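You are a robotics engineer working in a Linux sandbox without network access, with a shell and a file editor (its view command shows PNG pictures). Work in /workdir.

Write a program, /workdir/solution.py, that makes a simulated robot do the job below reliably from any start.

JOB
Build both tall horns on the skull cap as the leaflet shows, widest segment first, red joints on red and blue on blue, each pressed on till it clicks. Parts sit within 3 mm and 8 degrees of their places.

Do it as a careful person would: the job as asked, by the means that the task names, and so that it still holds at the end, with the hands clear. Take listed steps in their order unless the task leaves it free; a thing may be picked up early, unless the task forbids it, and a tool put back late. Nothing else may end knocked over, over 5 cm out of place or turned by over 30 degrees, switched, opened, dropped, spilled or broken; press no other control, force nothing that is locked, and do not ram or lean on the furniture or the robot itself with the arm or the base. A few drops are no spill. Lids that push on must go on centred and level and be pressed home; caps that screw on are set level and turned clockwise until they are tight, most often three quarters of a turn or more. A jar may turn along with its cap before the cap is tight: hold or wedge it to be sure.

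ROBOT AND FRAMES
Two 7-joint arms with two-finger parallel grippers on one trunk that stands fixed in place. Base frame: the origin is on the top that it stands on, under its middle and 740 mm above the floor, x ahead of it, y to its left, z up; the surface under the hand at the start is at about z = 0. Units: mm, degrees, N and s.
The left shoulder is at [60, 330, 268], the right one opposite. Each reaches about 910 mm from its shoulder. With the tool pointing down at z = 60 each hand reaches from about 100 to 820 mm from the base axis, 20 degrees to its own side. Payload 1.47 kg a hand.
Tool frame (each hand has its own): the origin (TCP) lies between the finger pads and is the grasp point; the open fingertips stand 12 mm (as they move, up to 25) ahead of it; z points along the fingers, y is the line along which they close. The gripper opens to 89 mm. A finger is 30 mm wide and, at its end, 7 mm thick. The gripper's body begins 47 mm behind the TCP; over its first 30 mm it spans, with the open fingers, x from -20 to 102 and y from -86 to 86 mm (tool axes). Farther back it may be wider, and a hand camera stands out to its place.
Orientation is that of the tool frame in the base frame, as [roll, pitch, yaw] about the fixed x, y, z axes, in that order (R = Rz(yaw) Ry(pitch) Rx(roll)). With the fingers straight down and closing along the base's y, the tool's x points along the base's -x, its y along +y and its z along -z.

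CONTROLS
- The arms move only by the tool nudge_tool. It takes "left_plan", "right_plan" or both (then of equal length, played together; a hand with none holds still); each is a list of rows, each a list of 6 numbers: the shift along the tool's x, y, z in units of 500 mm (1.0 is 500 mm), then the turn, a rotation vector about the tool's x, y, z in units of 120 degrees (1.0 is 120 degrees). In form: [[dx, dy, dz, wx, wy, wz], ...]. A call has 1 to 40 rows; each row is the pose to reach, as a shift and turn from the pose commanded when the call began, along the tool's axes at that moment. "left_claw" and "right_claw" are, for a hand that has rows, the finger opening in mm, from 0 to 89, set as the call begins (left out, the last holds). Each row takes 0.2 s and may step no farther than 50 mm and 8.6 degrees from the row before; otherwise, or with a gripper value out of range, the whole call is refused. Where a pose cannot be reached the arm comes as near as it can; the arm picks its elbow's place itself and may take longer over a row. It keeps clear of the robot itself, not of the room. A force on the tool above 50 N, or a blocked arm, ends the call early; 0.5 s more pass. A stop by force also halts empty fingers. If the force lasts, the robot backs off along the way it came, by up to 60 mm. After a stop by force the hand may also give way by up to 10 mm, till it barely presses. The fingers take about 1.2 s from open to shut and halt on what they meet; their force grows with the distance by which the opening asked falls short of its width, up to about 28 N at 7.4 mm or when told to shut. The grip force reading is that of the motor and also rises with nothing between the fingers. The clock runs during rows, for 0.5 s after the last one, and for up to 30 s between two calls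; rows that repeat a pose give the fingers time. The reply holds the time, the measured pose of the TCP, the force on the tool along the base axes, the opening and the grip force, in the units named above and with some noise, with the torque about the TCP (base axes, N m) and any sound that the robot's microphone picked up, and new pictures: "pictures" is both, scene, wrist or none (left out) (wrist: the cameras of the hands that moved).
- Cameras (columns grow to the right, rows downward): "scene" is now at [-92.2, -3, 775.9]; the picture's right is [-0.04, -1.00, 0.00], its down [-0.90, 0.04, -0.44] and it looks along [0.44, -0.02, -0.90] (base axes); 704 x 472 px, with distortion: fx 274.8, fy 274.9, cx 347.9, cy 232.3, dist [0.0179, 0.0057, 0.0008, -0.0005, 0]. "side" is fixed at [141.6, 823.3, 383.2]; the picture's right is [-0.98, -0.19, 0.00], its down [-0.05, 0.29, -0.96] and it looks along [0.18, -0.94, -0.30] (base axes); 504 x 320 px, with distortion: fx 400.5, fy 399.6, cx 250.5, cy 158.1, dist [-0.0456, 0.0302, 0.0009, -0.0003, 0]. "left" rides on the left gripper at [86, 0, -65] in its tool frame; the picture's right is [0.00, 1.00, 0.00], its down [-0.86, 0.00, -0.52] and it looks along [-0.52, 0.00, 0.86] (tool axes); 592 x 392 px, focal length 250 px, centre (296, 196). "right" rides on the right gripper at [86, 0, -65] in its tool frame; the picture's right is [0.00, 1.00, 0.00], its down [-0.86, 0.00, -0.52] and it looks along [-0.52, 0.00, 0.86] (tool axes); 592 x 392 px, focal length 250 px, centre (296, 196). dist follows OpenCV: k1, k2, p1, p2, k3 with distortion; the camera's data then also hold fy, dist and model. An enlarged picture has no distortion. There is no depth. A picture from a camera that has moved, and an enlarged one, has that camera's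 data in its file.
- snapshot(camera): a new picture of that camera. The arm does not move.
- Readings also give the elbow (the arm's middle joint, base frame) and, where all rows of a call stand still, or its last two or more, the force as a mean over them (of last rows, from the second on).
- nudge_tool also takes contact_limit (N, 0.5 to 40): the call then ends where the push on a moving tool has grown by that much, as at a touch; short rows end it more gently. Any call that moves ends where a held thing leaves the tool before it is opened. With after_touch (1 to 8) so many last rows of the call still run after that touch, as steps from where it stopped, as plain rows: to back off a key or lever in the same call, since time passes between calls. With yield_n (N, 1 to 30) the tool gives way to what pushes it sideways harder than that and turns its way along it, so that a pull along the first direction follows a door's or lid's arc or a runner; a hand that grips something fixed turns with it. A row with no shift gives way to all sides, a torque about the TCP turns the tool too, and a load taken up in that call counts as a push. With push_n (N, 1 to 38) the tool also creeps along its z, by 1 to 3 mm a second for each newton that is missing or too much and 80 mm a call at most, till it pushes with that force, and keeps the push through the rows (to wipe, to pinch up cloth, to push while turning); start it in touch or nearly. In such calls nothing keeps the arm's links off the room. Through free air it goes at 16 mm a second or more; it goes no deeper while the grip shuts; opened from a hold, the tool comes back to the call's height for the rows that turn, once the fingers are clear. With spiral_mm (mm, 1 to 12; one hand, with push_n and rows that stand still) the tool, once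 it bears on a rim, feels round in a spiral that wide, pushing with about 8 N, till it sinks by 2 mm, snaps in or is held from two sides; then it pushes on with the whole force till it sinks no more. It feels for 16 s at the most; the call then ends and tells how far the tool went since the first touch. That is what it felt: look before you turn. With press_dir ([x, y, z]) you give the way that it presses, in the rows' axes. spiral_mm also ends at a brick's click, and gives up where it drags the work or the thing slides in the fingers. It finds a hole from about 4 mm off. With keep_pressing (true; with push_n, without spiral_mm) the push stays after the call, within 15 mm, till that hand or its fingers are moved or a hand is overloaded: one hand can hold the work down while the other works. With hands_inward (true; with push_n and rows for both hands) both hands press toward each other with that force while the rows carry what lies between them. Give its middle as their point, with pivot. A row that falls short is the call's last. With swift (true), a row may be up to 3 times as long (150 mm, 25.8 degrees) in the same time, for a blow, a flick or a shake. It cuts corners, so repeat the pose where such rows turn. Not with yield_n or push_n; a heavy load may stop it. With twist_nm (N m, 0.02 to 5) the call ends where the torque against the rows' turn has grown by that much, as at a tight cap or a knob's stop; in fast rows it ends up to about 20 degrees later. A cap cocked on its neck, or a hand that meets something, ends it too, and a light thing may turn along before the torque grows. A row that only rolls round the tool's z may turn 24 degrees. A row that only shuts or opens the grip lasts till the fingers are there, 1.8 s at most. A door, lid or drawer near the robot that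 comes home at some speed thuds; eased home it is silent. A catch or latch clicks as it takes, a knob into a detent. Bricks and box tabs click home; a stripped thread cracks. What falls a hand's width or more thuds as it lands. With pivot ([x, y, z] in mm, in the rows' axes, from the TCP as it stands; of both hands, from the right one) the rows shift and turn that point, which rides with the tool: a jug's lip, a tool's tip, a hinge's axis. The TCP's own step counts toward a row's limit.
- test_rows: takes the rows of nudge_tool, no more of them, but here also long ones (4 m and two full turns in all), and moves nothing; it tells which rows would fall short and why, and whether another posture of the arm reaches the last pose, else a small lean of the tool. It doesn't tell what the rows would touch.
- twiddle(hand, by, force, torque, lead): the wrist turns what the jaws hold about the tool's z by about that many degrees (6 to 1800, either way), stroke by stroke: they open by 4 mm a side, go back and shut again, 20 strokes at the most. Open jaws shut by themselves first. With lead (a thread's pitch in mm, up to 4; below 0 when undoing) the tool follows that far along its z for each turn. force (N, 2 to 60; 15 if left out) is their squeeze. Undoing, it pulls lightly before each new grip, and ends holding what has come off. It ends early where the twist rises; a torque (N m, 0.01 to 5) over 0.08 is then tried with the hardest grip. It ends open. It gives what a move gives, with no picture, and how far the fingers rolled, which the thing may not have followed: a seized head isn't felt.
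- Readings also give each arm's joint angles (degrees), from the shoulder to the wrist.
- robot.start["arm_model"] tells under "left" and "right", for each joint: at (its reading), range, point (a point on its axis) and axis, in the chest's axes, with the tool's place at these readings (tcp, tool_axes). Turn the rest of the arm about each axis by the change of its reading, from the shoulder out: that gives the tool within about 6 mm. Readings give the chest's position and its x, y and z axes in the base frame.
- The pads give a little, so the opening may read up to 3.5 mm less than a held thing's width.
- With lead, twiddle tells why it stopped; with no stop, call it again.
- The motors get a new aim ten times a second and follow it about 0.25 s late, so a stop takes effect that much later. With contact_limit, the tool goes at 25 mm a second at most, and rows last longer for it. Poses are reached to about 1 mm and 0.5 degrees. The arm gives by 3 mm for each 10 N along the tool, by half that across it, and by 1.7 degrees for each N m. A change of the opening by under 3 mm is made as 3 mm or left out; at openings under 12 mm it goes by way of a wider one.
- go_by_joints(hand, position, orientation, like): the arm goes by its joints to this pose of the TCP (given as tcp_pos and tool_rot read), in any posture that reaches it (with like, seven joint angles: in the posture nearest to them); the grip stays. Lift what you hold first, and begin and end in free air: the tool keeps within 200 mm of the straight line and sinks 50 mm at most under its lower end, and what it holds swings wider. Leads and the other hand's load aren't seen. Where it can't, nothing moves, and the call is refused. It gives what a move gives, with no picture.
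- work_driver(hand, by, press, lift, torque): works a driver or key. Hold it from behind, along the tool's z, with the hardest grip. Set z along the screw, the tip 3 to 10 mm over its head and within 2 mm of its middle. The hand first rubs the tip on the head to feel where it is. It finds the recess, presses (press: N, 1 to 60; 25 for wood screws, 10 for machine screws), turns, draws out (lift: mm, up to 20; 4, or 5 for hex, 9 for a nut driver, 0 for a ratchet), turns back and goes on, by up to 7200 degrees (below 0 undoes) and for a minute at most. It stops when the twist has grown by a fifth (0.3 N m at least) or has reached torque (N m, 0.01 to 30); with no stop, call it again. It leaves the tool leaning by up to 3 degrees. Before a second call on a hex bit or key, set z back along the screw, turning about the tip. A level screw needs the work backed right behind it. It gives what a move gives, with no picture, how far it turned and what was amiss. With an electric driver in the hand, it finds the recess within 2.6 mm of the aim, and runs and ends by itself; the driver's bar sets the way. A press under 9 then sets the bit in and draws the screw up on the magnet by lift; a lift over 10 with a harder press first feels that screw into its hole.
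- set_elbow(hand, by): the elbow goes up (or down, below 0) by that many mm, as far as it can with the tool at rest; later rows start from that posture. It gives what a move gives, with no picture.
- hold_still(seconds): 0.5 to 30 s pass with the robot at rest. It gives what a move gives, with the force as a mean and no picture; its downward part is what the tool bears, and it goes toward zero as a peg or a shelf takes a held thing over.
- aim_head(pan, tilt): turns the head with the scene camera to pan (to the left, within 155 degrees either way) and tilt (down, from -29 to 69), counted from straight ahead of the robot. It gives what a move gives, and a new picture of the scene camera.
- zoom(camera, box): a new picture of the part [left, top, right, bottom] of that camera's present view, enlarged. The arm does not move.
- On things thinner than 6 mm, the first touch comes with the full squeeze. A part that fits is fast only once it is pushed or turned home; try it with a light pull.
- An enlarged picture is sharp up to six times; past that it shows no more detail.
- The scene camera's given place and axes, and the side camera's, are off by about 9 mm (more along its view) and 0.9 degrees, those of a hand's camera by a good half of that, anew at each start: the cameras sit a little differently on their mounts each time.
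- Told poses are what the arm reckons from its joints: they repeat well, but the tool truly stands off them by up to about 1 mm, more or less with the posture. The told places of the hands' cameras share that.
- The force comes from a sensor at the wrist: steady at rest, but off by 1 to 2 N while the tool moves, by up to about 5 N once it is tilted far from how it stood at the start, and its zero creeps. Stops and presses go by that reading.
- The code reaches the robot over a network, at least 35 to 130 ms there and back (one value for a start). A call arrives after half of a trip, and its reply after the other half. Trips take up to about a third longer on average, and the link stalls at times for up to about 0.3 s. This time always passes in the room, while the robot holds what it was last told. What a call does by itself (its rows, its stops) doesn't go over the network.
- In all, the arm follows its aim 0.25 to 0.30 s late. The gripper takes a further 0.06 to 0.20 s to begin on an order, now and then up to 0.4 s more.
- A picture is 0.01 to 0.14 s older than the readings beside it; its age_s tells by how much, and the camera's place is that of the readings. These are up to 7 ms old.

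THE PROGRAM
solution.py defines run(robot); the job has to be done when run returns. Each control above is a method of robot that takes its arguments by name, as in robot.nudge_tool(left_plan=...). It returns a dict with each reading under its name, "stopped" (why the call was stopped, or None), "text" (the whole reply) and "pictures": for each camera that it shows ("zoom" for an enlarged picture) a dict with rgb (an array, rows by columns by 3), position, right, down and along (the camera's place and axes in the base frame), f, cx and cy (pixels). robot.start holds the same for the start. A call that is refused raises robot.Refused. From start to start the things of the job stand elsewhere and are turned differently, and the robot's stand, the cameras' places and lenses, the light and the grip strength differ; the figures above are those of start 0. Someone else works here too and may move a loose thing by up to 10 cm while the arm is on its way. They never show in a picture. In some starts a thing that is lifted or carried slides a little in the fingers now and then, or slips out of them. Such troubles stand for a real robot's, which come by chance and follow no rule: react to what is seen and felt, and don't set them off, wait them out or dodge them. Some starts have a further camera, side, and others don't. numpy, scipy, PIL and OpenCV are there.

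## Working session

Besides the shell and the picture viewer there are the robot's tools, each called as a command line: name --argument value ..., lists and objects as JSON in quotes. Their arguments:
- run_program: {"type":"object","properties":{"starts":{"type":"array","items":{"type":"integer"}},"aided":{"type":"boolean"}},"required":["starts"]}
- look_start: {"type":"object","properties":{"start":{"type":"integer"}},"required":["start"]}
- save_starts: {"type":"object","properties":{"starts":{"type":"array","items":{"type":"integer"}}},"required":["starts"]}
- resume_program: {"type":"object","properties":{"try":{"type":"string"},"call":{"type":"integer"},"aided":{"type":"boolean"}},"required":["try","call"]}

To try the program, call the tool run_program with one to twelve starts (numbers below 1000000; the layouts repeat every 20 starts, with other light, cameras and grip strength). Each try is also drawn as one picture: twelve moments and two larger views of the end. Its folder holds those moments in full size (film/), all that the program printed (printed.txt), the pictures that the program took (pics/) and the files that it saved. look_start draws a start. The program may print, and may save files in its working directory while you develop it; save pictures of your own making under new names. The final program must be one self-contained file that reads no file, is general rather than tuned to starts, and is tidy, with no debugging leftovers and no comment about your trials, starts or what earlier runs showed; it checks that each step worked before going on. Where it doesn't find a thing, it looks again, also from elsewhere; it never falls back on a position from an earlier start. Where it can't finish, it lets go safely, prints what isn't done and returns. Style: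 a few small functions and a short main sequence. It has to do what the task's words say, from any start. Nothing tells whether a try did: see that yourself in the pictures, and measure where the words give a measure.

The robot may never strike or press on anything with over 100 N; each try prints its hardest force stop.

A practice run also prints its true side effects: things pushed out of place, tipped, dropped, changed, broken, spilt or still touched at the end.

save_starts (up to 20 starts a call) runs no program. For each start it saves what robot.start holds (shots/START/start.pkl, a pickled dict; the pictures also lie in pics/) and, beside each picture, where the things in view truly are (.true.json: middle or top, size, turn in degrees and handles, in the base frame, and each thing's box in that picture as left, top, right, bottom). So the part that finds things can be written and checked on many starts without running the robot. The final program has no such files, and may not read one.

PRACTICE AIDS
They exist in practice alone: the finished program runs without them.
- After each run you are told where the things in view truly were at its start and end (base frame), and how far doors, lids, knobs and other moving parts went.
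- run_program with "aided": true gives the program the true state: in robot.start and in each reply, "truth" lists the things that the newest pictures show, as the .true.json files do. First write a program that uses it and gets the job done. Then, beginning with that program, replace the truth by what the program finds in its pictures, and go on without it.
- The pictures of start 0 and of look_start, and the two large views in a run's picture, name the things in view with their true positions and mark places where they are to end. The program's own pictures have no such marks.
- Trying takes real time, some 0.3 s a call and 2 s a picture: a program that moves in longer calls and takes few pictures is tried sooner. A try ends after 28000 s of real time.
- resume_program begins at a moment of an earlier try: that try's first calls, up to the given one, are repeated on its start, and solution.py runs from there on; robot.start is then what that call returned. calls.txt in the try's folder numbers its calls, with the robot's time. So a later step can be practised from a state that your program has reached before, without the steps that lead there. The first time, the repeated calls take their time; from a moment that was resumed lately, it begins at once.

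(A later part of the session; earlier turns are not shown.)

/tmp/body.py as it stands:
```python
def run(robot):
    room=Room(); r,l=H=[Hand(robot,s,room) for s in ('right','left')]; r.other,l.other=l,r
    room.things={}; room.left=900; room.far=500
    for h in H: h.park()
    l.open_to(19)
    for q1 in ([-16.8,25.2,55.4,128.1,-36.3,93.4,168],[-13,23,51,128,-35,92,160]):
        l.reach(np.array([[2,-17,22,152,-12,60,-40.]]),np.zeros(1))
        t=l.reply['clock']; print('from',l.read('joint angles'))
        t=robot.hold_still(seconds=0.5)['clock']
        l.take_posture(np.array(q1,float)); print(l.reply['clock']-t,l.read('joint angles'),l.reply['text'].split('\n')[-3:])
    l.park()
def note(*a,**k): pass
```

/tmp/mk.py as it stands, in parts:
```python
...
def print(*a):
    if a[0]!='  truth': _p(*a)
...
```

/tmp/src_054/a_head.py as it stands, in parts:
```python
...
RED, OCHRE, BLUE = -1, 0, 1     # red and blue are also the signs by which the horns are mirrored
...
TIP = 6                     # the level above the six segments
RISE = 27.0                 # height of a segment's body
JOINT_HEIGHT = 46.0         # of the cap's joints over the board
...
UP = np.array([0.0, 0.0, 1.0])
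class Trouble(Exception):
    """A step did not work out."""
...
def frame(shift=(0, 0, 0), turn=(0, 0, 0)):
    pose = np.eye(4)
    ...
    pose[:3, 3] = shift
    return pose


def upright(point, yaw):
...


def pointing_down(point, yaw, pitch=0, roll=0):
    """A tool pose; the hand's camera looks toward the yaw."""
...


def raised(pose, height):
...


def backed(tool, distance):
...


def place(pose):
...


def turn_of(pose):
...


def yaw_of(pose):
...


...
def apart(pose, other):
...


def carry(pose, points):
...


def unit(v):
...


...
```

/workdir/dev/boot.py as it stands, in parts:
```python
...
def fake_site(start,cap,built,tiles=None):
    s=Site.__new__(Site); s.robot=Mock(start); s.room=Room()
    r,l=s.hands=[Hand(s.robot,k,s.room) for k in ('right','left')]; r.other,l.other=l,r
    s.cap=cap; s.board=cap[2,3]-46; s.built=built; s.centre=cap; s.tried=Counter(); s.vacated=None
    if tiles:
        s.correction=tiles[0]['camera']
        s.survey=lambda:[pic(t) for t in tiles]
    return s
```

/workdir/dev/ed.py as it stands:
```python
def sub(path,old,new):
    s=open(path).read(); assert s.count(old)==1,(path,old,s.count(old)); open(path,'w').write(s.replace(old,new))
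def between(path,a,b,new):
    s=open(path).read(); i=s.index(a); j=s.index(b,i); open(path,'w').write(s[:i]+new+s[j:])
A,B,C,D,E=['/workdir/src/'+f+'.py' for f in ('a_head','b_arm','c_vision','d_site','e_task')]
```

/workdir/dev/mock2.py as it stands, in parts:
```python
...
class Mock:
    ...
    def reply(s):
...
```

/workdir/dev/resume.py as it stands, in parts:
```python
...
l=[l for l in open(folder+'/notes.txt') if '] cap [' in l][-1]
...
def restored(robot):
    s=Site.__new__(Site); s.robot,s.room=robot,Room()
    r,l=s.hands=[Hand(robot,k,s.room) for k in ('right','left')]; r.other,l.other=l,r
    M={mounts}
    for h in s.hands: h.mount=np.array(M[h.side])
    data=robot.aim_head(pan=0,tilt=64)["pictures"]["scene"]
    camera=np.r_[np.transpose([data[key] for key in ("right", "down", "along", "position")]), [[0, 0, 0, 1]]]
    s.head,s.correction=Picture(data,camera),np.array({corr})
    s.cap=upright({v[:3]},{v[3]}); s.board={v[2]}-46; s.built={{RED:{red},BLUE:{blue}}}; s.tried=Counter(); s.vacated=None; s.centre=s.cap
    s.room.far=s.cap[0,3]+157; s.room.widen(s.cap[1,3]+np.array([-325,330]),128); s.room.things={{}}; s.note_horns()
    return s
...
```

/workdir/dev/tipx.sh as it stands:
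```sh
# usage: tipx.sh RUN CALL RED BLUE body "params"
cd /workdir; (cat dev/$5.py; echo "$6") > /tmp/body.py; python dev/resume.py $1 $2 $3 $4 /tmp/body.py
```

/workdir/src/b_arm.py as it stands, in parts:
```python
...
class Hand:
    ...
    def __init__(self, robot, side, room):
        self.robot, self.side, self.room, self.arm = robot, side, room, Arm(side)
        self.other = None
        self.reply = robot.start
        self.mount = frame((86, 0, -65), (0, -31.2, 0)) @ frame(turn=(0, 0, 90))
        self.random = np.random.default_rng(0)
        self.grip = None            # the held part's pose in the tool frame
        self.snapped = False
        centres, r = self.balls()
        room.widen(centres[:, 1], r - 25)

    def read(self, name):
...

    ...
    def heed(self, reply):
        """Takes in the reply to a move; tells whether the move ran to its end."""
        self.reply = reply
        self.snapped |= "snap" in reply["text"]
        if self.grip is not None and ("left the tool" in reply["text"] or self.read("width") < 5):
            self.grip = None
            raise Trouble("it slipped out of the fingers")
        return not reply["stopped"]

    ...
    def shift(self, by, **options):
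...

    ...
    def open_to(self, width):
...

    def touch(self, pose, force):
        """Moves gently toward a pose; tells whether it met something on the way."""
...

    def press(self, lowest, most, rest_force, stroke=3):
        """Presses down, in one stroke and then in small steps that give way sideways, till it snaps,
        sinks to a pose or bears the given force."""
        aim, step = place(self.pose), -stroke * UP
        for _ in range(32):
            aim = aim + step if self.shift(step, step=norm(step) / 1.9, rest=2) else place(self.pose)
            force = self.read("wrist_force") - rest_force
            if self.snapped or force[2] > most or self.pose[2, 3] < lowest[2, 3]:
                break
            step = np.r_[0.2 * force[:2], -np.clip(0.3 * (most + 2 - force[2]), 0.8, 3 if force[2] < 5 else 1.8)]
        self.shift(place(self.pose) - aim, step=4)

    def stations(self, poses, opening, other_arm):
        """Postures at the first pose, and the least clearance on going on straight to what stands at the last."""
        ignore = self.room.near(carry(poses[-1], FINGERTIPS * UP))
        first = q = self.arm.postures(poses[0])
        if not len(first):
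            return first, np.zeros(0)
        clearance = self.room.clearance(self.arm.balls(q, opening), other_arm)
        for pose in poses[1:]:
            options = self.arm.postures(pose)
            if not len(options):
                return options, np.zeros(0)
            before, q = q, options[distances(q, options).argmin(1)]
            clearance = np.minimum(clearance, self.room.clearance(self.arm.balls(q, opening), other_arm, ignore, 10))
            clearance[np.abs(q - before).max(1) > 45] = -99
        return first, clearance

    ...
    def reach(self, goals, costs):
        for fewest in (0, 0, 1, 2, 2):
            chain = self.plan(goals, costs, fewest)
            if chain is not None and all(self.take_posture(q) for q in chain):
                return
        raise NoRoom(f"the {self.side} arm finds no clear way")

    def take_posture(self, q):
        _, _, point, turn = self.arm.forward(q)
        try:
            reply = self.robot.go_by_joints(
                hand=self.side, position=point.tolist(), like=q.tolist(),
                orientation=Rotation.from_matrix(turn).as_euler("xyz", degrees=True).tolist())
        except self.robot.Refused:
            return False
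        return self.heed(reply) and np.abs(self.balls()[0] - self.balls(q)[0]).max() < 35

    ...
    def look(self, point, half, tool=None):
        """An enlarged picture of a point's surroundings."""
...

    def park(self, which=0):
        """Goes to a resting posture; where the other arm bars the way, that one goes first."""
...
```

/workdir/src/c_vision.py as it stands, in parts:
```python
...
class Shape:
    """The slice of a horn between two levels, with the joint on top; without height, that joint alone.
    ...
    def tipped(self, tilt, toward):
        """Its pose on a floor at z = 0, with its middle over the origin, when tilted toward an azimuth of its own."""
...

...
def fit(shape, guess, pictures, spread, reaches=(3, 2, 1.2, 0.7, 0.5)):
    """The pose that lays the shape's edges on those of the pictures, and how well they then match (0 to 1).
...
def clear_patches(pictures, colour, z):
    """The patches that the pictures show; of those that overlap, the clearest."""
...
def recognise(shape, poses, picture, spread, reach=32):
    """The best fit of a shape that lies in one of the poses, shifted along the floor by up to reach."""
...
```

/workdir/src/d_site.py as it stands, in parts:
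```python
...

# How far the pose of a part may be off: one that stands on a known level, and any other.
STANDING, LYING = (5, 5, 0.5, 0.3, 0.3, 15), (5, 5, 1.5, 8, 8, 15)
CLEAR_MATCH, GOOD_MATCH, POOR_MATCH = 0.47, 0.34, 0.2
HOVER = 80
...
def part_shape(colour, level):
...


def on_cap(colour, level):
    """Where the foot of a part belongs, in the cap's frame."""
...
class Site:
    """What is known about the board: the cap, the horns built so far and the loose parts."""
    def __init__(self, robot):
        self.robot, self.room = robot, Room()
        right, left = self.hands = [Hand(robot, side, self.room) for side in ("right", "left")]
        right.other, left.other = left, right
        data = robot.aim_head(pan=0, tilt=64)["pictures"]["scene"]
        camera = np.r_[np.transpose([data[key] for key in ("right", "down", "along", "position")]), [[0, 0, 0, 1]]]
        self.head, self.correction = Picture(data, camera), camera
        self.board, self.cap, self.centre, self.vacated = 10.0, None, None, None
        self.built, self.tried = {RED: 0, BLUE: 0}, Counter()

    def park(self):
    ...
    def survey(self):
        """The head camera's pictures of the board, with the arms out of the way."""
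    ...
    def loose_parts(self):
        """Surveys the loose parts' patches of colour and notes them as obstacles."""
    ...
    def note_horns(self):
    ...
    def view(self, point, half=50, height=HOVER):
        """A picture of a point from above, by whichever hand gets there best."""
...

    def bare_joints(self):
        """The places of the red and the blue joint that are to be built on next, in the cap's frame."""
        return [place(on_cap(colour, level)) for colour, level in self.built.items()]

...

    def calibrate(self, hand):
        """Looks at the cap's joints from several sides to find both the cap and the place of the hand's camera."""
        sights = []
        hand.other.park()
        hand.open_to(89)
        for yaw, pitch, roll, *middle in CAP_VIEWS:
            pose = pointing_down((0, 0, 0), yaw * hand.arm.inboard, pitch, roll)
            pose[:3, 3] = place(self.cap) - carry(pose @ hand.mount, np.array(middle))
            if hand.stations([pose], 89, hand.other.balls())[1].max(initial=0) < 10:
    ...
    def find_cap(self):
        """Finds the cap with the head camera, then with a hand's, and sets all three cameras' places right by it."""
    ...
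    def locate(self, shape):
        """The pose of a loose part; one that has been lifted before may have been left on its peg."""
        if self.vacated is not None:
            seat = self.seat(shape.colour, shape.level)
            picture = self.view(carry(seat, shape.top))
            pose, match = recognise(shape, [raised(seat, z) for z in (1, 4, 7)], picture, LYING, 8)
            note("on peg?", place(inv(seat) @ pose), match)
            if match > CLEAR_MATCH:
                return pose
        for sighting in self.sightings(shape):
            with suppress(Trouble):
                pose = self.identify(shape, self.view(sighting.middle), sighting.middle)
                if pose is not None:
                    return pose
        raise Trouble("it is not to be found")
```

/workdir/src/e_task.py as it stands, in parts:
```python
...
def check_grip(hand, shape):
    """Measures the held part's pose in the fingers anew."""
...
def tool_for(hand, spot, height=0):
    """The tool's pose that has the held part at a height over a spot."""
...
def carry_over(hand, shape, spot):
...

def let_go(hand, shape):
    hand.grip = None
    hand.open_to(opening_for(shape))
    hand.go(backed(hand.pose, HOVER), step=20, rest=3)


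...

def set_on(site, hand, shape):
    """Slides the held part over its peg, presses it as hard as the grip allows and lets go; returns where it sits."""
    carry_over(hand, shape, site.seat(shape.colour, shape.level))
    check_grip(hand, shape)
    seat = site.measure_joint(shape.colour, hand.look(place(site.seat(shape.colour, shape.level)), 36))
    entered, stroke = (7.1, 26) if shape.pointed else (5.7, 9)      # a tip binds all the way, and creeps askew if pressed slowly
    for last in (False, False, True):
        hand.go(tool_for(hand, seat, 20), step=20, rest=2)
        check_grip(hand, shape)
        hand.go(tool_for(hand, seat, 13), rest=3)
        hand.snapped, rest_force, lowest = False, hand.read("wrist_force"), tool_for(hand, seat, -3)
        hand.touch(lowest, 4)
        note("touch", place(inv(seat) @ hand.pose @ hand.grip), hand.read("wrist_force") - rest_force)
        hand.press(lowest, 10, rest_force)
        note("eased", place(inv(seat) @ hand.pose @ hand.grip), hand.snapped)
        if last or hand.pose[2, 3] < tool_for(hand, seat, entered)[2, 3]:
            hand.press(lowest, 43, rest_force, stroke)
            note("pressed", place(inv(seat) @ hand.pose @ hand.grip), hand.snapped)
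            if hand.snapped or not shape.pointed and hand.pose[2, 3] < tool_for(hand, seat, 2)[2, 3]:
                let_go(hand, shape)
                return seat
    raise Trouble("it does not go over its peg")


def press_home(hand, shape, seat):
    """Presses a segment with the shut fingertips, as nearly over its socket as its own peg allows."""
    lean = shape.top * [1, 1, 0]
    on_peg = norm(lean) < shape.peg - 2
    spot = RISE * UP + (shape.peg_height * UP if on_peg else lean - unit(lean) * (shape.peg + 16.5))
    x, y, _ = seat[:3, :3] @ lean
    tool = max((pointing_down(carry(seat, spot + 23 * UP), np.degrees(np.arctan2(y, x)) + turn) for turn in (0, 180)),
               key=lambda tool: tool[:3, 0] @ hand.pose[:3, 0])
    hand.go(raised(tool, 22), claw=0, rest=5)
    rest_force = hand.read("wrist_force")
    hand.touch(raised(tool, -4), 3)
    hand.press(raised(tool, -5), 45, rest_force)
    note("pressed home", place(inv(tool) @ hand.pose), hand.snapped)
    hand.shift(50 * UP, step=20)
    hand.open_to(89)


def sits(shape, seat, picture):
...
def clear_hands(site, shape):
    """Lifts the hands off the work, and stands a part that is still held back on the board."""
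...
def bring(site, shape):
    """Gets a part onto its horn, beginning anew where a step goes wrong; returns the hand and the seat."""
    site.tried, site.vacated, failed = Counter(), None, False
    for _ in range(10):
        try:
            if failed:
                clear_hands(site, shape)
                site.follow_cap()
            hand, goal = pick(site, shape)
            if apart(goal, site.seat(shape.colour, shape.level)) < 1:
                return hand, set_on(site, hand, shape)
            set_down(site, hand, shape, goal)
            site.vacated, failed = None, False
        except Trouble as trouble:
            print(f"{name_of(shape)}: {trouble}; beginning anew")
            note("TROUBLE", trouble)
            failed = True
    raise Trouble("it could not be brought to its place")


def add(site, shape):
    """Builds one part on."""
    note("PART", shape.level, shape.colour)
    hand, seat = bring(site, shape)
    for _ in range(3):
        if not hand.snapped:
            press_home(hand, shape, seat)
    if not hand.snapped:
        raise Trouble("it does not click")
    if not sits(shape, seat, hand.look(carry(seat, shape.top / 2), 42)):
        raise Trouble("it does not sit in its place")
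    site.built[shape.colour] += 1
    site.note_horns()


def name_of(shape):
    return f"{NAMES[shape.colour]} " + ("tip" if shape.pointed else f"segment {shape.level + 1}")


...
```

```bash
cd /workdir; cat > dev/lean.py <<'EOF'
def run(robot):
    site=restored(robot); l=site.hands[1]; l.shift(80*UP,step=20); site.room.left=900
    q0=np.array([2,-17,22,152,-12,60,-40.]); q1=np.array([-16.8,25.2,55.4,128.1,-36.3,93.4,168])
    l.reach(q0[None],np.zeros(1))
    def go(q):
        t=robot.hold_still(seconds=0.5)['clock']
        l.take_posture(q); print('%.1f'%(l.reply['clock']-t),l.read('joint angles'),[x for x in l.reply['text'].split('\n') if 'leant' in x or 'heard' in x])
    for s in list(np.linspace(0,1,7))[1:]+[0.66,0.33,0]: go(q0+(q1-q0)*s)
    go(q1)
EOF
sh dev/tipx.sh 060_start201 602 7 6 lean ""
```

```text
(no output)
```

resume_program --try "060_start201" --call 602

```text
start 201: the program ran to its end; ended at 976 s after 24 calls; force stops 0; side effects: th blue6 is still touched; picture: runs/068_start201/film.png
truly, at the start (base frame, mm): red-jointed horn segment middle [365.0, 230.0, 27.0], turned -81.0 degrees; red-jointed horn segment middle [274.0, 281.0, 27.0], turned -62.0 degrees; red-jointed horn segment middle [194.0, 164.0, 27.0], turned -71.0 degrees; red-jointed horn segment middle [363.0, 319.0, 26.0], turned -109.0 degrees; red-jointed horn segment middle [195.0, 254.0, 26.0], turned -104.0 degrees; red-jointed horn segment middle [361.0, 144.0, 26.0], turned -64.0 degrees; red-jointed horn tip middle [283.0, 183.0, 36.0], turned -125.0 degrees; blue-jointed horn segment middle [275.0, -300.0, 27.0], turned -68.0 degrees; blue-jointed horn segment middle [361.0, -161.0, 27.0], turned -69.0 degrees; blue-jointed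 horn segment middle [361.0, -339.0, 27.0], turned -92.0 degrees; blue-jointed horn segment middle [278.0, -210.0, 26.0], turned -104.0 degrees; blue-jointed horn segment middle [366.0, -255.0, 26.0], turned -106.0 degrees; blue-jointed horn segment middle [193.0, -274.0, 26.0], turned -107.0 degrees; blue-jointed horn tip middle [200.0, -181.0, 36.0], turned -94.0 degrees; tall horn leaflet middle [544.0, -72.0, 133.0], turned -86.0 degrees; skull cap middle [260.0, -10.0, 37.0], turned -90.0 degrees
truly, at the end (base frame, mm): red-jointed horn segment middle [261.0, 36.0, 73.0], turned -90.0 degrees; red-jointed horn segment middle [262.0, 39.0, 100.0], turned -88.0 degrees; red-jointed horn segment middle [265.0, 47.0, 127.0], turned -90.0 degrees; red-jointed horn segment middle [269.0, 58.0, 153.0], turned -90.0 degrees; red-jointed horn segment middle [275.0, 70.0, 180.0], turned -90.0 degrees; red-jointed horn segment middle [282.0, 81.0, 207.0], turned -90.0 degrees; red-jointed horn tip middle [347.0, 128.0, 11.0], turned -34.0 degrees; blue-jointed horn segment middle [261.0, -56.0, 73.0], turned -90.0 degrees; blue-jointed horn segment middle [262.0, -60.0, 100.0], turned -90.0 degrees; blue-jointed horn segment middle [265.0, -67.0, 127.0], turned -90.0 degrees; blue-jointed horn segment middle [269.0, -78.0, 153.0], turned -89.0 degrees; blue-jointed horn segment middle [275.0, -90.0, 180.0], turned -90.0 degrees; blue-jointed horn segment middle [282.0, -101.0, 207.0], turned -89.0 degrees; blue-jointed horn tip middle [332.0, 250.0, 98.0], turned 37.0 degrees; bath lid middle [296.0, 500.0, 42.0], turned -90.0 degrees; skull cap middle [261.0, -10.0, 37.0], turned -90.0 degrees
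2.4 [ -0.3 -10.   26.8 148.  -16.2  65.6  -5.4] []
1.5 [ -1.4  -2.8  30.4 144.  -20.4  71.2  29.5] []
1.5 [  0.    3.7  31.2 140.3 -23.8  76.3  63.6] []
1.5 [ -9.5  10.9  43.2 136.1 -28.   82.   98.2] []
1.5 [-10.8  17.4  47.  132.  -31.6  87.4 132.4] []
1.5 [-13.4  23.3  51.6 128.3 -34.9  92.1 166.2] []
2.2 [-11.3  11.1  44.8 136.1 -28.2  82.2  97.7] []
2.2 [ -5.   -2.9  33.9 144.  -20.1  71.1  28.9] []
2.2 [  2.6 -16.9  21.5 152.  -12.3  60.1 -39.7] []
4.9 [-13.   23.3  51.2 128.2 -35.   92.2 166.3] ['the left wrist leant on something, up to 12 N', 'heard: pop, thud']
calls 24 clock 976.1
```

```bash
cd /workdir; grep -l "pop" runs/*/log.txt | head; grep -h -o "heard: [a-z, ]*" runs/0[456]*/log.txt | sort | uniq -c; grep -h -o "\[\"[a-z].\{60\}\|\['[a-z].\{50\}" runs/0[56]*/log.txt | sed 's/[0-9]\+/N/g' | sort | uniq -c | sort -rn | head -20
```

```text
runs/060_start204/log.txt
runs/068_start201/log.txt
      1 heard: pop
      1 heard: pop, thud
    367 heard: snap
      3 heard: thud
    181 ["stopped in row N (left hand): the force on the tool changed b
    106 ["stopped in row N (right hand): the force on the tool changed 
     22 ["stopped in row N (left hand): the force on the tool changed 
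     19 ["stopped in row N (right hand): the force on the tool changed
     17 ["left hand out of reach, approached as far as the arm can: row
      4 ['stopped in row N (left hand): the held thing left t
      2 ['stopped in row N (right hand): the held thing left 
      2 ['stopped (right hand): the held thing left the tool;
      1 ['the left wrist leant on something, up to N N', 'hea
      1 ['the left wrist leant on something, up to N N', 'he
      1 ['heard: thud', 'stopped (left hand): the held thing 
      1 ["right hand out of reach, approached as far as the arm can: ro
```

```bash
cd /workdir; grep -h "out of reach" runs/0[56]*/log.txt | cut -c1-420 | sed 's/F \[.*w /w /' | head -12
```

```text
65 nudge_tool {'left_plan': [0.0, 0.0, -80.0, 0.0, -0.0, -0.0, 7]} -> 514.5 [208.5, 244.1, 45.0] [-179.6, -74.0, 31.0] w 1: the arm would meet the robot's body; short by 17.0 mm and 0.0 degrees)"]
373 nudge_tool {'left_plan': [-57.1, 2.8, 19.3, -0.3, -0.0, 0.0, 5]} -> 1047.4 [213.2, 290.1, 78.3] [-172.5, -71.5, 48.9] w 3: the arm would meet the robot's body; short by 5.0 mm and 0.0 degrees)"]
374 nudge_tool {'contact_limit': 3, 'left_plan': [-33.2, 1.4, 11.0, -0.0, -0.0, 0.0, 19]} -> 1048.4 [213.2, 290.1, 78.2] [-172.4, -71.5, 48.9] w 2: the arm would meet the robot's body; short by 4.0 mm and 0.0 degrees)"]
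375 nudge_tool {'contact_limit': 3, 'left_plan': [-33.2, 1.5, 11.0, -0.0, 0.0, 0.0, 19]} -> 1049.3 [213.3, 290.1, 78.2] [-172.4, -71.5, 48.9] w 2: the arm would meet the robot's body; short by 4.0 mm and 0.0 degrees)"]
376 nudge_tool {'contact_limit': 3, 'left_plan': [-33.2, 1.5, 11.0, -0.0, 0.0, 0.0, 19]} -> 1050.3 [213.3, 290.1, 78.2] [-172.4, -71.5, 48.9] w 2: the arm would meet the robot's body; short by 4.0 mm and 0.0 degrees)"]
377 nudge_tool {'contact_limit': 3, 'left_plan': [-33.2, 1.5, 11.0, -0.0, 0.0, 0.0, 19]} -> 1051.3 [213.3, 290.1, 78.2] [-172.4, -71.5, 48.9] w 2: the arm would meet the robot's body; short by 4.0 mm and 0.0 degrees)"]
378 nudge_tool {'contact_limit': 3, 'left_plan': [-33.2, 1.5, 11.0, -0.0, 0.0, 0.0, 19]} -> 1052.3 [213.3, 290.1, 78.2] [-172.4, -71.5, 48.9] w 2: the arm would meet the robot's body; short by 4.0 mm and 0.0 degrees)"]
379 nudge_tool {'contact_limit': 3, 'left_plan': [-33.2, 1.5, 11.0, -0.0, 0.0, 0.0, 19]} -> 1053.3 [213.3, 290.1, 78.2] [-172.4, -71.5, 48.9] w 2: the arm would meet the robot's body; short by 4.0 mm and 0.0 degrees)"]
380 nudge_tool {'contact_limit': 3, 'left_plan': [-33.2, 1.5, 11.0, -0.0, 0.0, 0.0, 19]} -> 1054.3 [213.3, 290.1, 78.2] [-172.4, -71.5, 48.9] w 2: the arm would meet the robot's body; short by 4.0 mm and 0.0 degrees)"]
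381 nudge_tool {'contact_limit': 3, 'left_plan': [-33.2, 1.5, 11.0, -0.0, 0.0, 0.0, 19]} -> 1055.3 [213.3, 290.1, 78.2] [-172.4, -71.5, 48.9] w 2: the arm would meet the robot's body; short by 4.0 mm and 0.0 degrees)"]
382 nudge_tool {'contact_limit': 3, 'left_plan': [-33.2, 1.5, 11.0, -0.0, 0.0, 0.0, 19]} -> 1056.3 [213.3, 290.1, 78.2] [-172.4, -71.5, 48.9] w 2: the arm would meet the robot's body; short by 4.0 mm and 0.0 degrees)"]
383 nudge_tool {'contact_limit': 3, 'left_plan': [-33.2, 1.5, 11.0, -0.0, 0.0, 0.0, 19]} -> 1057.3 [213.3, 290.1, 78.2] [-172.4, -71.5, 48.9] w 2: the arm would meet the robot's body; short by 4.0 mm and 0.0 degrees)"]
```

```bash
cd /workdir; cp -r src /tmp/src_060; python - <<'EOF'
exec(open('dev/ed.py').read())
# --- arm
sub(B,'''        self.snapped = False
        centres''','''        self.snapped = self.popped = False
        centres''')
sub(B,'''        self.snapped |= "snap" in reply["text"]
''','''        self.snapped |= "snap" in reply["text"]
        self.popped |= "pop" in reply["text"]
''')
between(B,'    def press(self','    def stations','''    def press(self, lowest, most, rest_force, stroke=3, yielding=True):
        """Presses down, in one stroke and then in small steps, till it snaps, sinks to a pose or bears the given force.

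        The steps give way to what pushes sideways, or else keep right over that pose.
        """
        aim, step = place(self.pose), -stroke * UP
        for _ in range(32):
            aim = aim + step if self.shift(step, step=norm(step) / 1.9, rest=2) else place(self.pose)
            force, rest = self.read("wrist_force") - rest_force, place(lowest) - place(self.pose)
            if self.snapped or norm(force) > most or rest[2] > 0:
                break
            step = np.r_[(0.2 * force if yielding else rest)[:2], -np.clip(0.3 * (most + 2 - force[2]), 0.8, 3 if force[2] < 5 else 1.8)]
        self.shift(place(self.pose) - aim, step=4)

''')
sub(B,'''            if chain is not None and all(self.take_posture(q) for q in chain):
''','''            if chain is not None and all(self.take_posture(q) for stop in chain for q in self.steps_to(stop)):
''')
sub(B,'''    def take_posture(self, q):
''','''    def steps_to(self, q):
        """Postures on the straight way to another, close together, as the arm strays from it in a long move."""
        here = self.read("joint angles")
        return np.linspace(here, q, int((np.abs(q - here) / LONGEST_STEP).max()) + 2)[1:]

    def take_posture(self, q):
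''')
sub(B,'''PARKS = ''','''LONGEST_STEP = np.array([25, 25, 25, 25, 30, 30, 45])
PARKS = ''')
# --- site
sub(D,'''        self.built, self.tried = {RED: 0, BLUE: 0}, Counter()
''','''        self.built, self.tried, self.lifted = {RED: 0, BLUE: 0}, Counter(), set()
''')
between(D,'    def bare_joints','    def calibrate','''    def tops(self):
        """The places of the red and the blue horn's topmost joint, in the cap's frame."""
        return [place(on_cap(colour, min(level, TIP))) for colour, level in self.built.items()]

    def sight_joints(self, pictures):
        """Those joints as the pictures show them, while both are bare."""
        joints = self.tops()
        seen = [clear_patches(pictures, colour, self.board + JOINT_HEIGHT + joint[2]) for colour, joint in zip(self.built, joints)]
        sizes = [norm(np.subtract(*joints))] + [Shape(colour, level, level).face for colour, level in self.built.items()]
        pairs = [(np.abs(np.subtract(sizes, (norm(red.middle - blue.middle), red.radius, blue.radius))).sum(), red, blue)
                 for red, blue in product(*seen) if red.round and blue.round]
        misfit, red, blue = min(pairs, key=lambda pair: pair[0], default=(np.inf, None, None))
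        note("sighted", misfit)
        if misfit > 14:
            raise Trouble("the skull cap is not in sight")
        return red.middle, blue.middle

    def sight_cap(self):
        """The cap's pose by the head camera; with a tip on, the other horn's joint tells only how it has shifted."""
        pictures = self.survey()
        if max(self.built.values()) <= TIP:
            return between(*self.sight_joints(pictures)) @ inv(between(*self.tops()))
        joints = {colour: place(self.seat(colour, level)) for colour, level in self.built.items() if level <= TIP}
        shifts = [patch.middle - joint for colour, joint in joints.items() for patch in clear_patches(pictures, colour, joint[2])
                  if patch.round and norm(patch.middle - joint) < 120]
        return frame(min(shifts, key=norm, default=0 * UP)) @ self.cap

    def measure_joint(self, colour, picture):
        """The pose of a horn's bare joint."""
        level = self.built[colour]
        seat = self.seat(colour, level)
        found, match = fit(Shape(colour, level, level), seat, [picture], ON_HORN, (5, 3, 2, 1.2, 0.7, 0.5))
        note("joint", place(inv(seat) @ found), turn_of(inv(seat) @ found), match)
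        if match < GOOD_MATCH or apart(found, seat) > 8:
            raise Trouble("the joint is not where it was")
        return upright(place(found), yaw_of(found))

    def find_top(self, colour):
        """The place of a horn's topmost joint, by the part that lies on it or, if there is none, under it."""
        built = self.built[colour]
        level = max(built - 1, 0)
        shape, seat = part_shape(colour, level) if built else Shape(colour, 0, 0), self.seat(colour, level)
        picture = self.view(carry(seat, shape.top), 60)
        found, match = recognise(shape, [seat @ upright((0, 0, 0), yaw) for yaw in (-20, -10, 0, 10, 20)], picture, STANDING)
        note("top", place(inv(seat) @ found), turn_of(inv(seat) @ found), match)
        if match < GOOD_MATCH:
            raise Trouble("the horn is not where it was")
        return carry(found, shape.top * (not shape.pointed))

    def follow_cap(self):
        """Finds the cap anew by the tops of its horns, in case that it has been moved."""
        known = self.cap
        with suppress(Trouble):
            self.cap = self.sight_cap()
            self.note_horns()
        try:
            self.cap = between(*map(self.find_top, self.built)) @ inv(between(*self.tops()))
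            self.cap[2, 3] = known[2, 3]
        except Trouble:
            self.cap = known
        note("follow", place(inv(known) @ self.cap), yaw_of(inv(known) @ self.cap))
        self.note_horns()

''')
sub(D,'''# How far the pose of a part may be off: one that stands on a known level, and any other.
STANDING, LYING = (5, 5, 0.5, 0.3, 0.3, 15), (5, 5, 1.5, 8, 8, 15)''','''# How far a pose may be off: that of a horn's joint, of a part that stands on a known level, and of any other.
ON_HORN, STANDING, LYING = (5, 5, 0.2, 0.3, 0.3, 2), (5, 5, 0.5, 0.3, 0.3, 15), (5, 5, 1.5, 8, 8, 15)''')
sub(D,'''        if self.vacated is not None:
            seat = self.seat(shape.colour, shape.level)
            picture = self.view(carry(seat, shape.top))
            pose, match = recognise(shape, [raised(seat, z) for z in (1, 4, 7)], picture, LYING, 8)
''','''        if (shape.colour, shape.level) in self.lifted:
            seat = self.seat(shape.colour, shape.level)
            guesses = [raised(seat, 4) @ frame(turn=(*tilt, 0)) for tilt in product((0, -16, 16), repeat=2)]
            pose, match = recognise(shape, guesses, self.view(carry(seat, shape.top)), LYING, 8)
''')
sub(D,'''    def calibrate(self''','''    def sits(self, shape, hand=None):
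        """Whether a part is in its place; the hand that has put it there looks from where it is."""
        seat = self.seat(shape.colour, shape.level)
        middle = carry(seat, shape.top / 2)
        found, match = recognise(shape, [seat], hand.look(middle, 42) if hand else self.view(middle, 42, HOVER + 30), STANDING, 8)
        note("sits", place(inv(seat) @ found), turn_of(inv(seat) @ found), match, truth=(shape, seat))
        return match > (POOR_MATCH if hand else GOOD_MATCH) and apart(found, seat) < 5

    def calibrate(self''')
EOF
grep -n "vacated" src/*.py
```

```text
src/d_site.py:44:        self.board, self.cap, self.centre, self.vacated = 10.0, None, None, None
src/e_task.py:141:    hand.grip, site.vacated = grip, part
src/e_task.py:246:            set_down(site, hand, shape, site.vacated)
src/e_task.py:255:    site.tried, site.vacated, failed = Counter(), None, False
src/e_task.py:265:            site.vacated, failed = None, False
```

```bash
cd /workdir; python - <<'EOF'
exec(open('dev/ed.py').read())
between(D,'    def sits(self','    def calibrate','''    def inspect(self):
        """Looks the horns over; a tip that has popped off has to be built on again."""
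        self.follow_cap()
        for colour, built in self.built.items():
            try:
                self.find_top(colour)
            except Trouble:
                if built <= TIP or not any(hand.popped for hand in self.hands):
                    raise
                self.built[colour] = TIP

    def missing(self):
        """The parts that are still to be built on, in the leaflet's order."""
        return [part_shape(colour, level) for level in range(TIP + 1) for colour in (RED, BLUE) if level >= self.built[colour]]

''')
sub(D,'self.tried, self.lifted = ','self.tried, self.taken_up = ')
sub(D,'in self.lifted:','in self.taken_up:')
sub(D,'one that has been lifted before may have been left on its peg','one that has been taken up to its peg may have been left there')
sub(E,'''    let_go(hand, shape)


def set_on''','''    let_go(hand, shape)
    site.taken_up.discard((shape.colour, shape.level))


def set_on''')
between(E,'def set_on','def sits','''def set_on(site, hand, shape):
    """Slides the held part over its peg, presses it as hard as the grip allows and lets go; returns where it sits."""
    site.taken_up.add((shape.colour, shape.level))
    carry_over(hand, shape, site.seat(shape.colour, shape.level))
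    check_grip(hand, shape)
    seat = site.measure_joint(shape.colour, hand.look(place(site.seat(shape.colour, shape.level)), 36))
    most, depth = (19, 5.3) if shape.pointed else (43, 2)       # pressed harder, a tip slides askew in the fingers
    for last in (False, False, True):
        hand.go(tool_for(hand, seat, 20), step=20, rest=2)
        check_grip(hand, shape)
        hand.go(tool_for(hand, seat, 13), rest=3)
        hand.snapped, rest_force, lowest = False, hand.read("wrist_force"), tool_for(hand, seat, -3)
        hand.touch(lowest, 4)
        note("touch", place(inv(seat) @ hand.pose @ hand.grip), hand.read("wrist_force") - rest_force)
        hand.press(lowest, 10, rest_force)
        note("eased", place(inv(seat) @ hand.pose @ hand.grip), hand.snapped)
        if last or shape.pointed or hand.pose[2, 3] < tool_for(hand, seat, 5.7)[2, 3]:
            hand.press(lowest, most, rest_force, stroke=9, yielding=not shape.pointed)
            note("pressed", place(inv(seat) @ hand.pose @ hand.grip), hand.snapped)
            if hand.snapped or hand.pose[2, 3] < tool_for(hand, seat, depth)[2, 3]:
                let_go(hand, shape)
                return seat
    raise Trouble("it does not go over its peg")


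def press_home(hand, shape, seat):
    """Presses with the shut fingertips: a tip on its point, a segment as nearly over its socket as its own peg allows."""
    lean = shape.top * [1, 1, 0]
    if shape.pointed:
        spot = shape.top
    elif norm(lean) < shape.peg - 2:
        spot = (RISE + shape.peg_height) * UP
    else:
        spot = shape.top - unit(lean) * (shape.peg + 16.5)
    x, y, _ = seat[:3, :3] @ lean
    tool = max((backed(pointing_down(carry(seat, spot), np.degrees(np.arctan2(way * y, way * x)), 11 * way * shape.pointed), 23)
                for way in (1, -1)), key=lambda tool: tool[:3, 0] @ hand.pose[:3, 0])
    hand.go(raised(tool, 22), claw=0, rest=5)
    rest_force = hand.read("wrist_force")
    hand.touch(raised(tool, -4), 3)
    hand.press(raised(tool, -5), 45, rest_force, yielding=not shape.pointed)
    note("pressed home", place(inv(tool) @ hand.pose), hand.snapped)
    hand.shift(50 * UP, step=20)
    hand.open_to(89)


def click_on(site, hand, shape):
    """Puts the held part on its horn and presses it till it clicks; returns where it sits."""
    seat = set_on(site, hand, shape)
    for _ in range(2):
        if not hand.snapped:
            press_home(hand, shape, seat)
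    if not hand.snapped:
        raise Trouble("it does not click")
    return seat


''')
sub(E,'''    site.tried, site.vacated, failed = Counter(), None, False
''','''    site.tried, failed = Counter(), False
''')
sub(E,'return hand, set_on(site, hand, shape)','return hand, click_on(site, hand, shape)')
sub(E,'''            site.vacated, failed = None, False
''','''            failed = False
''')
between(E,'def add(site','def name_of','''def add(site, shape):
    """Builds one part on."""
    note("PART", shape.level, shape.colour)
    hand, seat = bring(site, shape)
    site.built[shape.colour] += 1
    site.note_horns()
    if not sits(shape, seat, hand.look(carry(seat, shape.top / 2), 42)) or hand.popped or hand.other.popped:
        site.inspect()


''')
s=open(E).read(); i=s.index('def run(robot)')
open(E,'w').write(s[:i]+'''def run(robot):
    site = Site(robot)
    shape = site.missing()[0]
    try:
        find_cap(site)
        note("cap", place(site.cap), yaw_of(site.cap))
        for _ in range(3):
            for shape in site.missing():
                add(site, shape)
    except (Trouble, robot.Refused) as trouble:
        print(f"Stopped at the {name_of(shape)}: {trouble}.")
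        with suppress(Trouble, robot.Refused):
            clear_hands(site, shape)
    else:
        print("Every part that was built on has clicked and sits in its place.")
    with suppress(Trouble, robot.Refused):
        site.park()
    print("Not done:", ", ".join(map(name_of, site.missing())) or "nothing")
''')
EOF
sed -i 's/s.vacated=None;/s.vacated=None; s.taken_up=set();/' dev/resume.py dev/boot.py; sed -i 's/s.vacated=None$/s.vacated=None; s.taken_up=set()/' dev/boot.py
cat > dev/follow.py <<'EOF'
def run(robot):
    site=restored(robot); true=site.cap; l=site.hands[1]; shape=part_shape(BLUE,6)
    seat=site.seat(BLUE,6)@frame((0.5,1.7,0)); l.grip=inv(l.pose)@raised(seat,13); site.vacated=shape.tipped(0,0)
    clear_hands(site,shape)
    for off in ((3,-9,0),(-40,50,3),(15,10,-5)):
        site.cap=true@upright((*off[:2],0),off[2]); site.note_horns(); site.room.things['guard']=(*place(true@on_cap(RED,6))[:2],40,280); site.room.things['guard2']=(*place(true@on_cap(BLUE,6))[:2],30,230)
        site.follow_cap(); print(off,place(inv(true)@site.cap),yaw_of(inv(true)@site.cap))
    site.cap=true; site.loose_parts()
    add(site,shape)
    site.inspect(); print(site.built,place(inv(true)@site.cap),yaw_of(inv(true)@site.cap))
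    site.park()
EOF
sh dev/tipx.sh 060_start201 602 7 6 follow ""
```

```text
(no output)
```

resume_program --try "060_start201" --call 602

```text
start 201: the program ran to its end; ended at 1198 s after 187 calls; force stops 0; side effects: none; picture: runs/069_start201/film.png
truly, at the start (base frame, mm): red-jointed horn segment middle [365.0, 230.0, 27.0], turned -81.0 degrees; red-jointed horn segment middle [274.0, 281.0, 27.0], turned -62.0 degrees; red-jointed horn segment middle [194.0, 164.0, 27.0], turned -71.0 degrees; red-jointed horn segment middle [363.0, 319.0, 26.0], turned -109.0 degrees; red-jointed horn segment middle [195.0, 254.0, 26.0], turned -104.0 degrees; red-jointed horn segment middle [361.0, 144.0, 26.0], turned -64.0 degrees; red-jointed horn tip middle [283.0, 183.0, 36.0], turned -125.0 degrees; blue-jointed horn segment middle [275.0, -300.0, 27.0], turned -68.0 degrees; blue-jointed horn segment middle [361.0, -161.0, 27.0], turned -69.0 degrees; blue-jointed horn segment middle [361.0, -339.0, 27.0], turned -92.0 degrees; blue-jointed horn segment middle [278.0, -210.0, 26.0], turned -104.0 degrees; blue-jointed horn segment middle [366.0, -255.0, 26.0], turned -106.0 degrees; blue-jointed horn segment middle [193.0, -274.0, 26.0], turned -107.0 degrees; blue-jointed horn tip middle [200.0, -181.0, 36.0], turned -94.0 degrees; tall horn leaflet middle [544.0, -72.0, 133.0], turned -86.0 degrees; skull cap middle [260.0, -10.0, 37.0], turned -90.0 degrees
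truly, at the end (base frame, mm): red-jointed horn segment middle [261.0, 36.0, 73.0], turned -90.0 degrees; red-jointed horn segment middle [262.0, 39.0, 100.0], turned -88.0 degrees; red-jointed horn segment middle [264.0, 47.0, 127.0], turned -90.0 degrees; red-jointed horn segment middle [269.0, 58.0, 153.0], turned -90.0 degrees; red-jointed horn segment middle [274.0, 70.0, 180.0], turned -90.0 degrees; red-jointed horn segment middle [281.0, 81.0, 207.0], turned -90.0 degrees; red-jointed horn tip middle [292.0, 88.0, 244.0], turned -90.0 degrees; blue-jointed horn segment middle [261.0, -56.0, 73.0], turned -91.0 degrees; blue-jointed horn segment middle [262.0, -60.0, 100.0], turned -90.0 degrees; blue-jointed horn segment middle [264.0, -67.0, 127.0], turned -90.0 degrees; blue-jointed horn segment middle [269.0, -78.0, 153.0], turned -89.0 degrees; blue-jointed horn segment middle [274.0, -90.0, 180.0], turned -91.0 degrees; blue-jointed horn segment middle [281.0, -101.0, 207.0], turned -89.0 degrees; blue-jointed horn tip middle [292.0, -108.0, 244.0], turned -90.0 degrees; bath lid middle [296.0, 500.0, 42.0], turned -90.0 degrees
(3, -9, 0) [ 1.4 -0.4  0. ] 0.15267610001031923
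(-40, 50, 3) [ 1.6 -0.2  0. ] 0.0075208794330807035
(15, 10, -5) [ 1.5 -0.4  0. ] 0.1943566221102272
{-1: 7, 1: 7} [ 1.2 -0.2  0. ] 0.059018754317481915
calls 187 clock 1198.2
```

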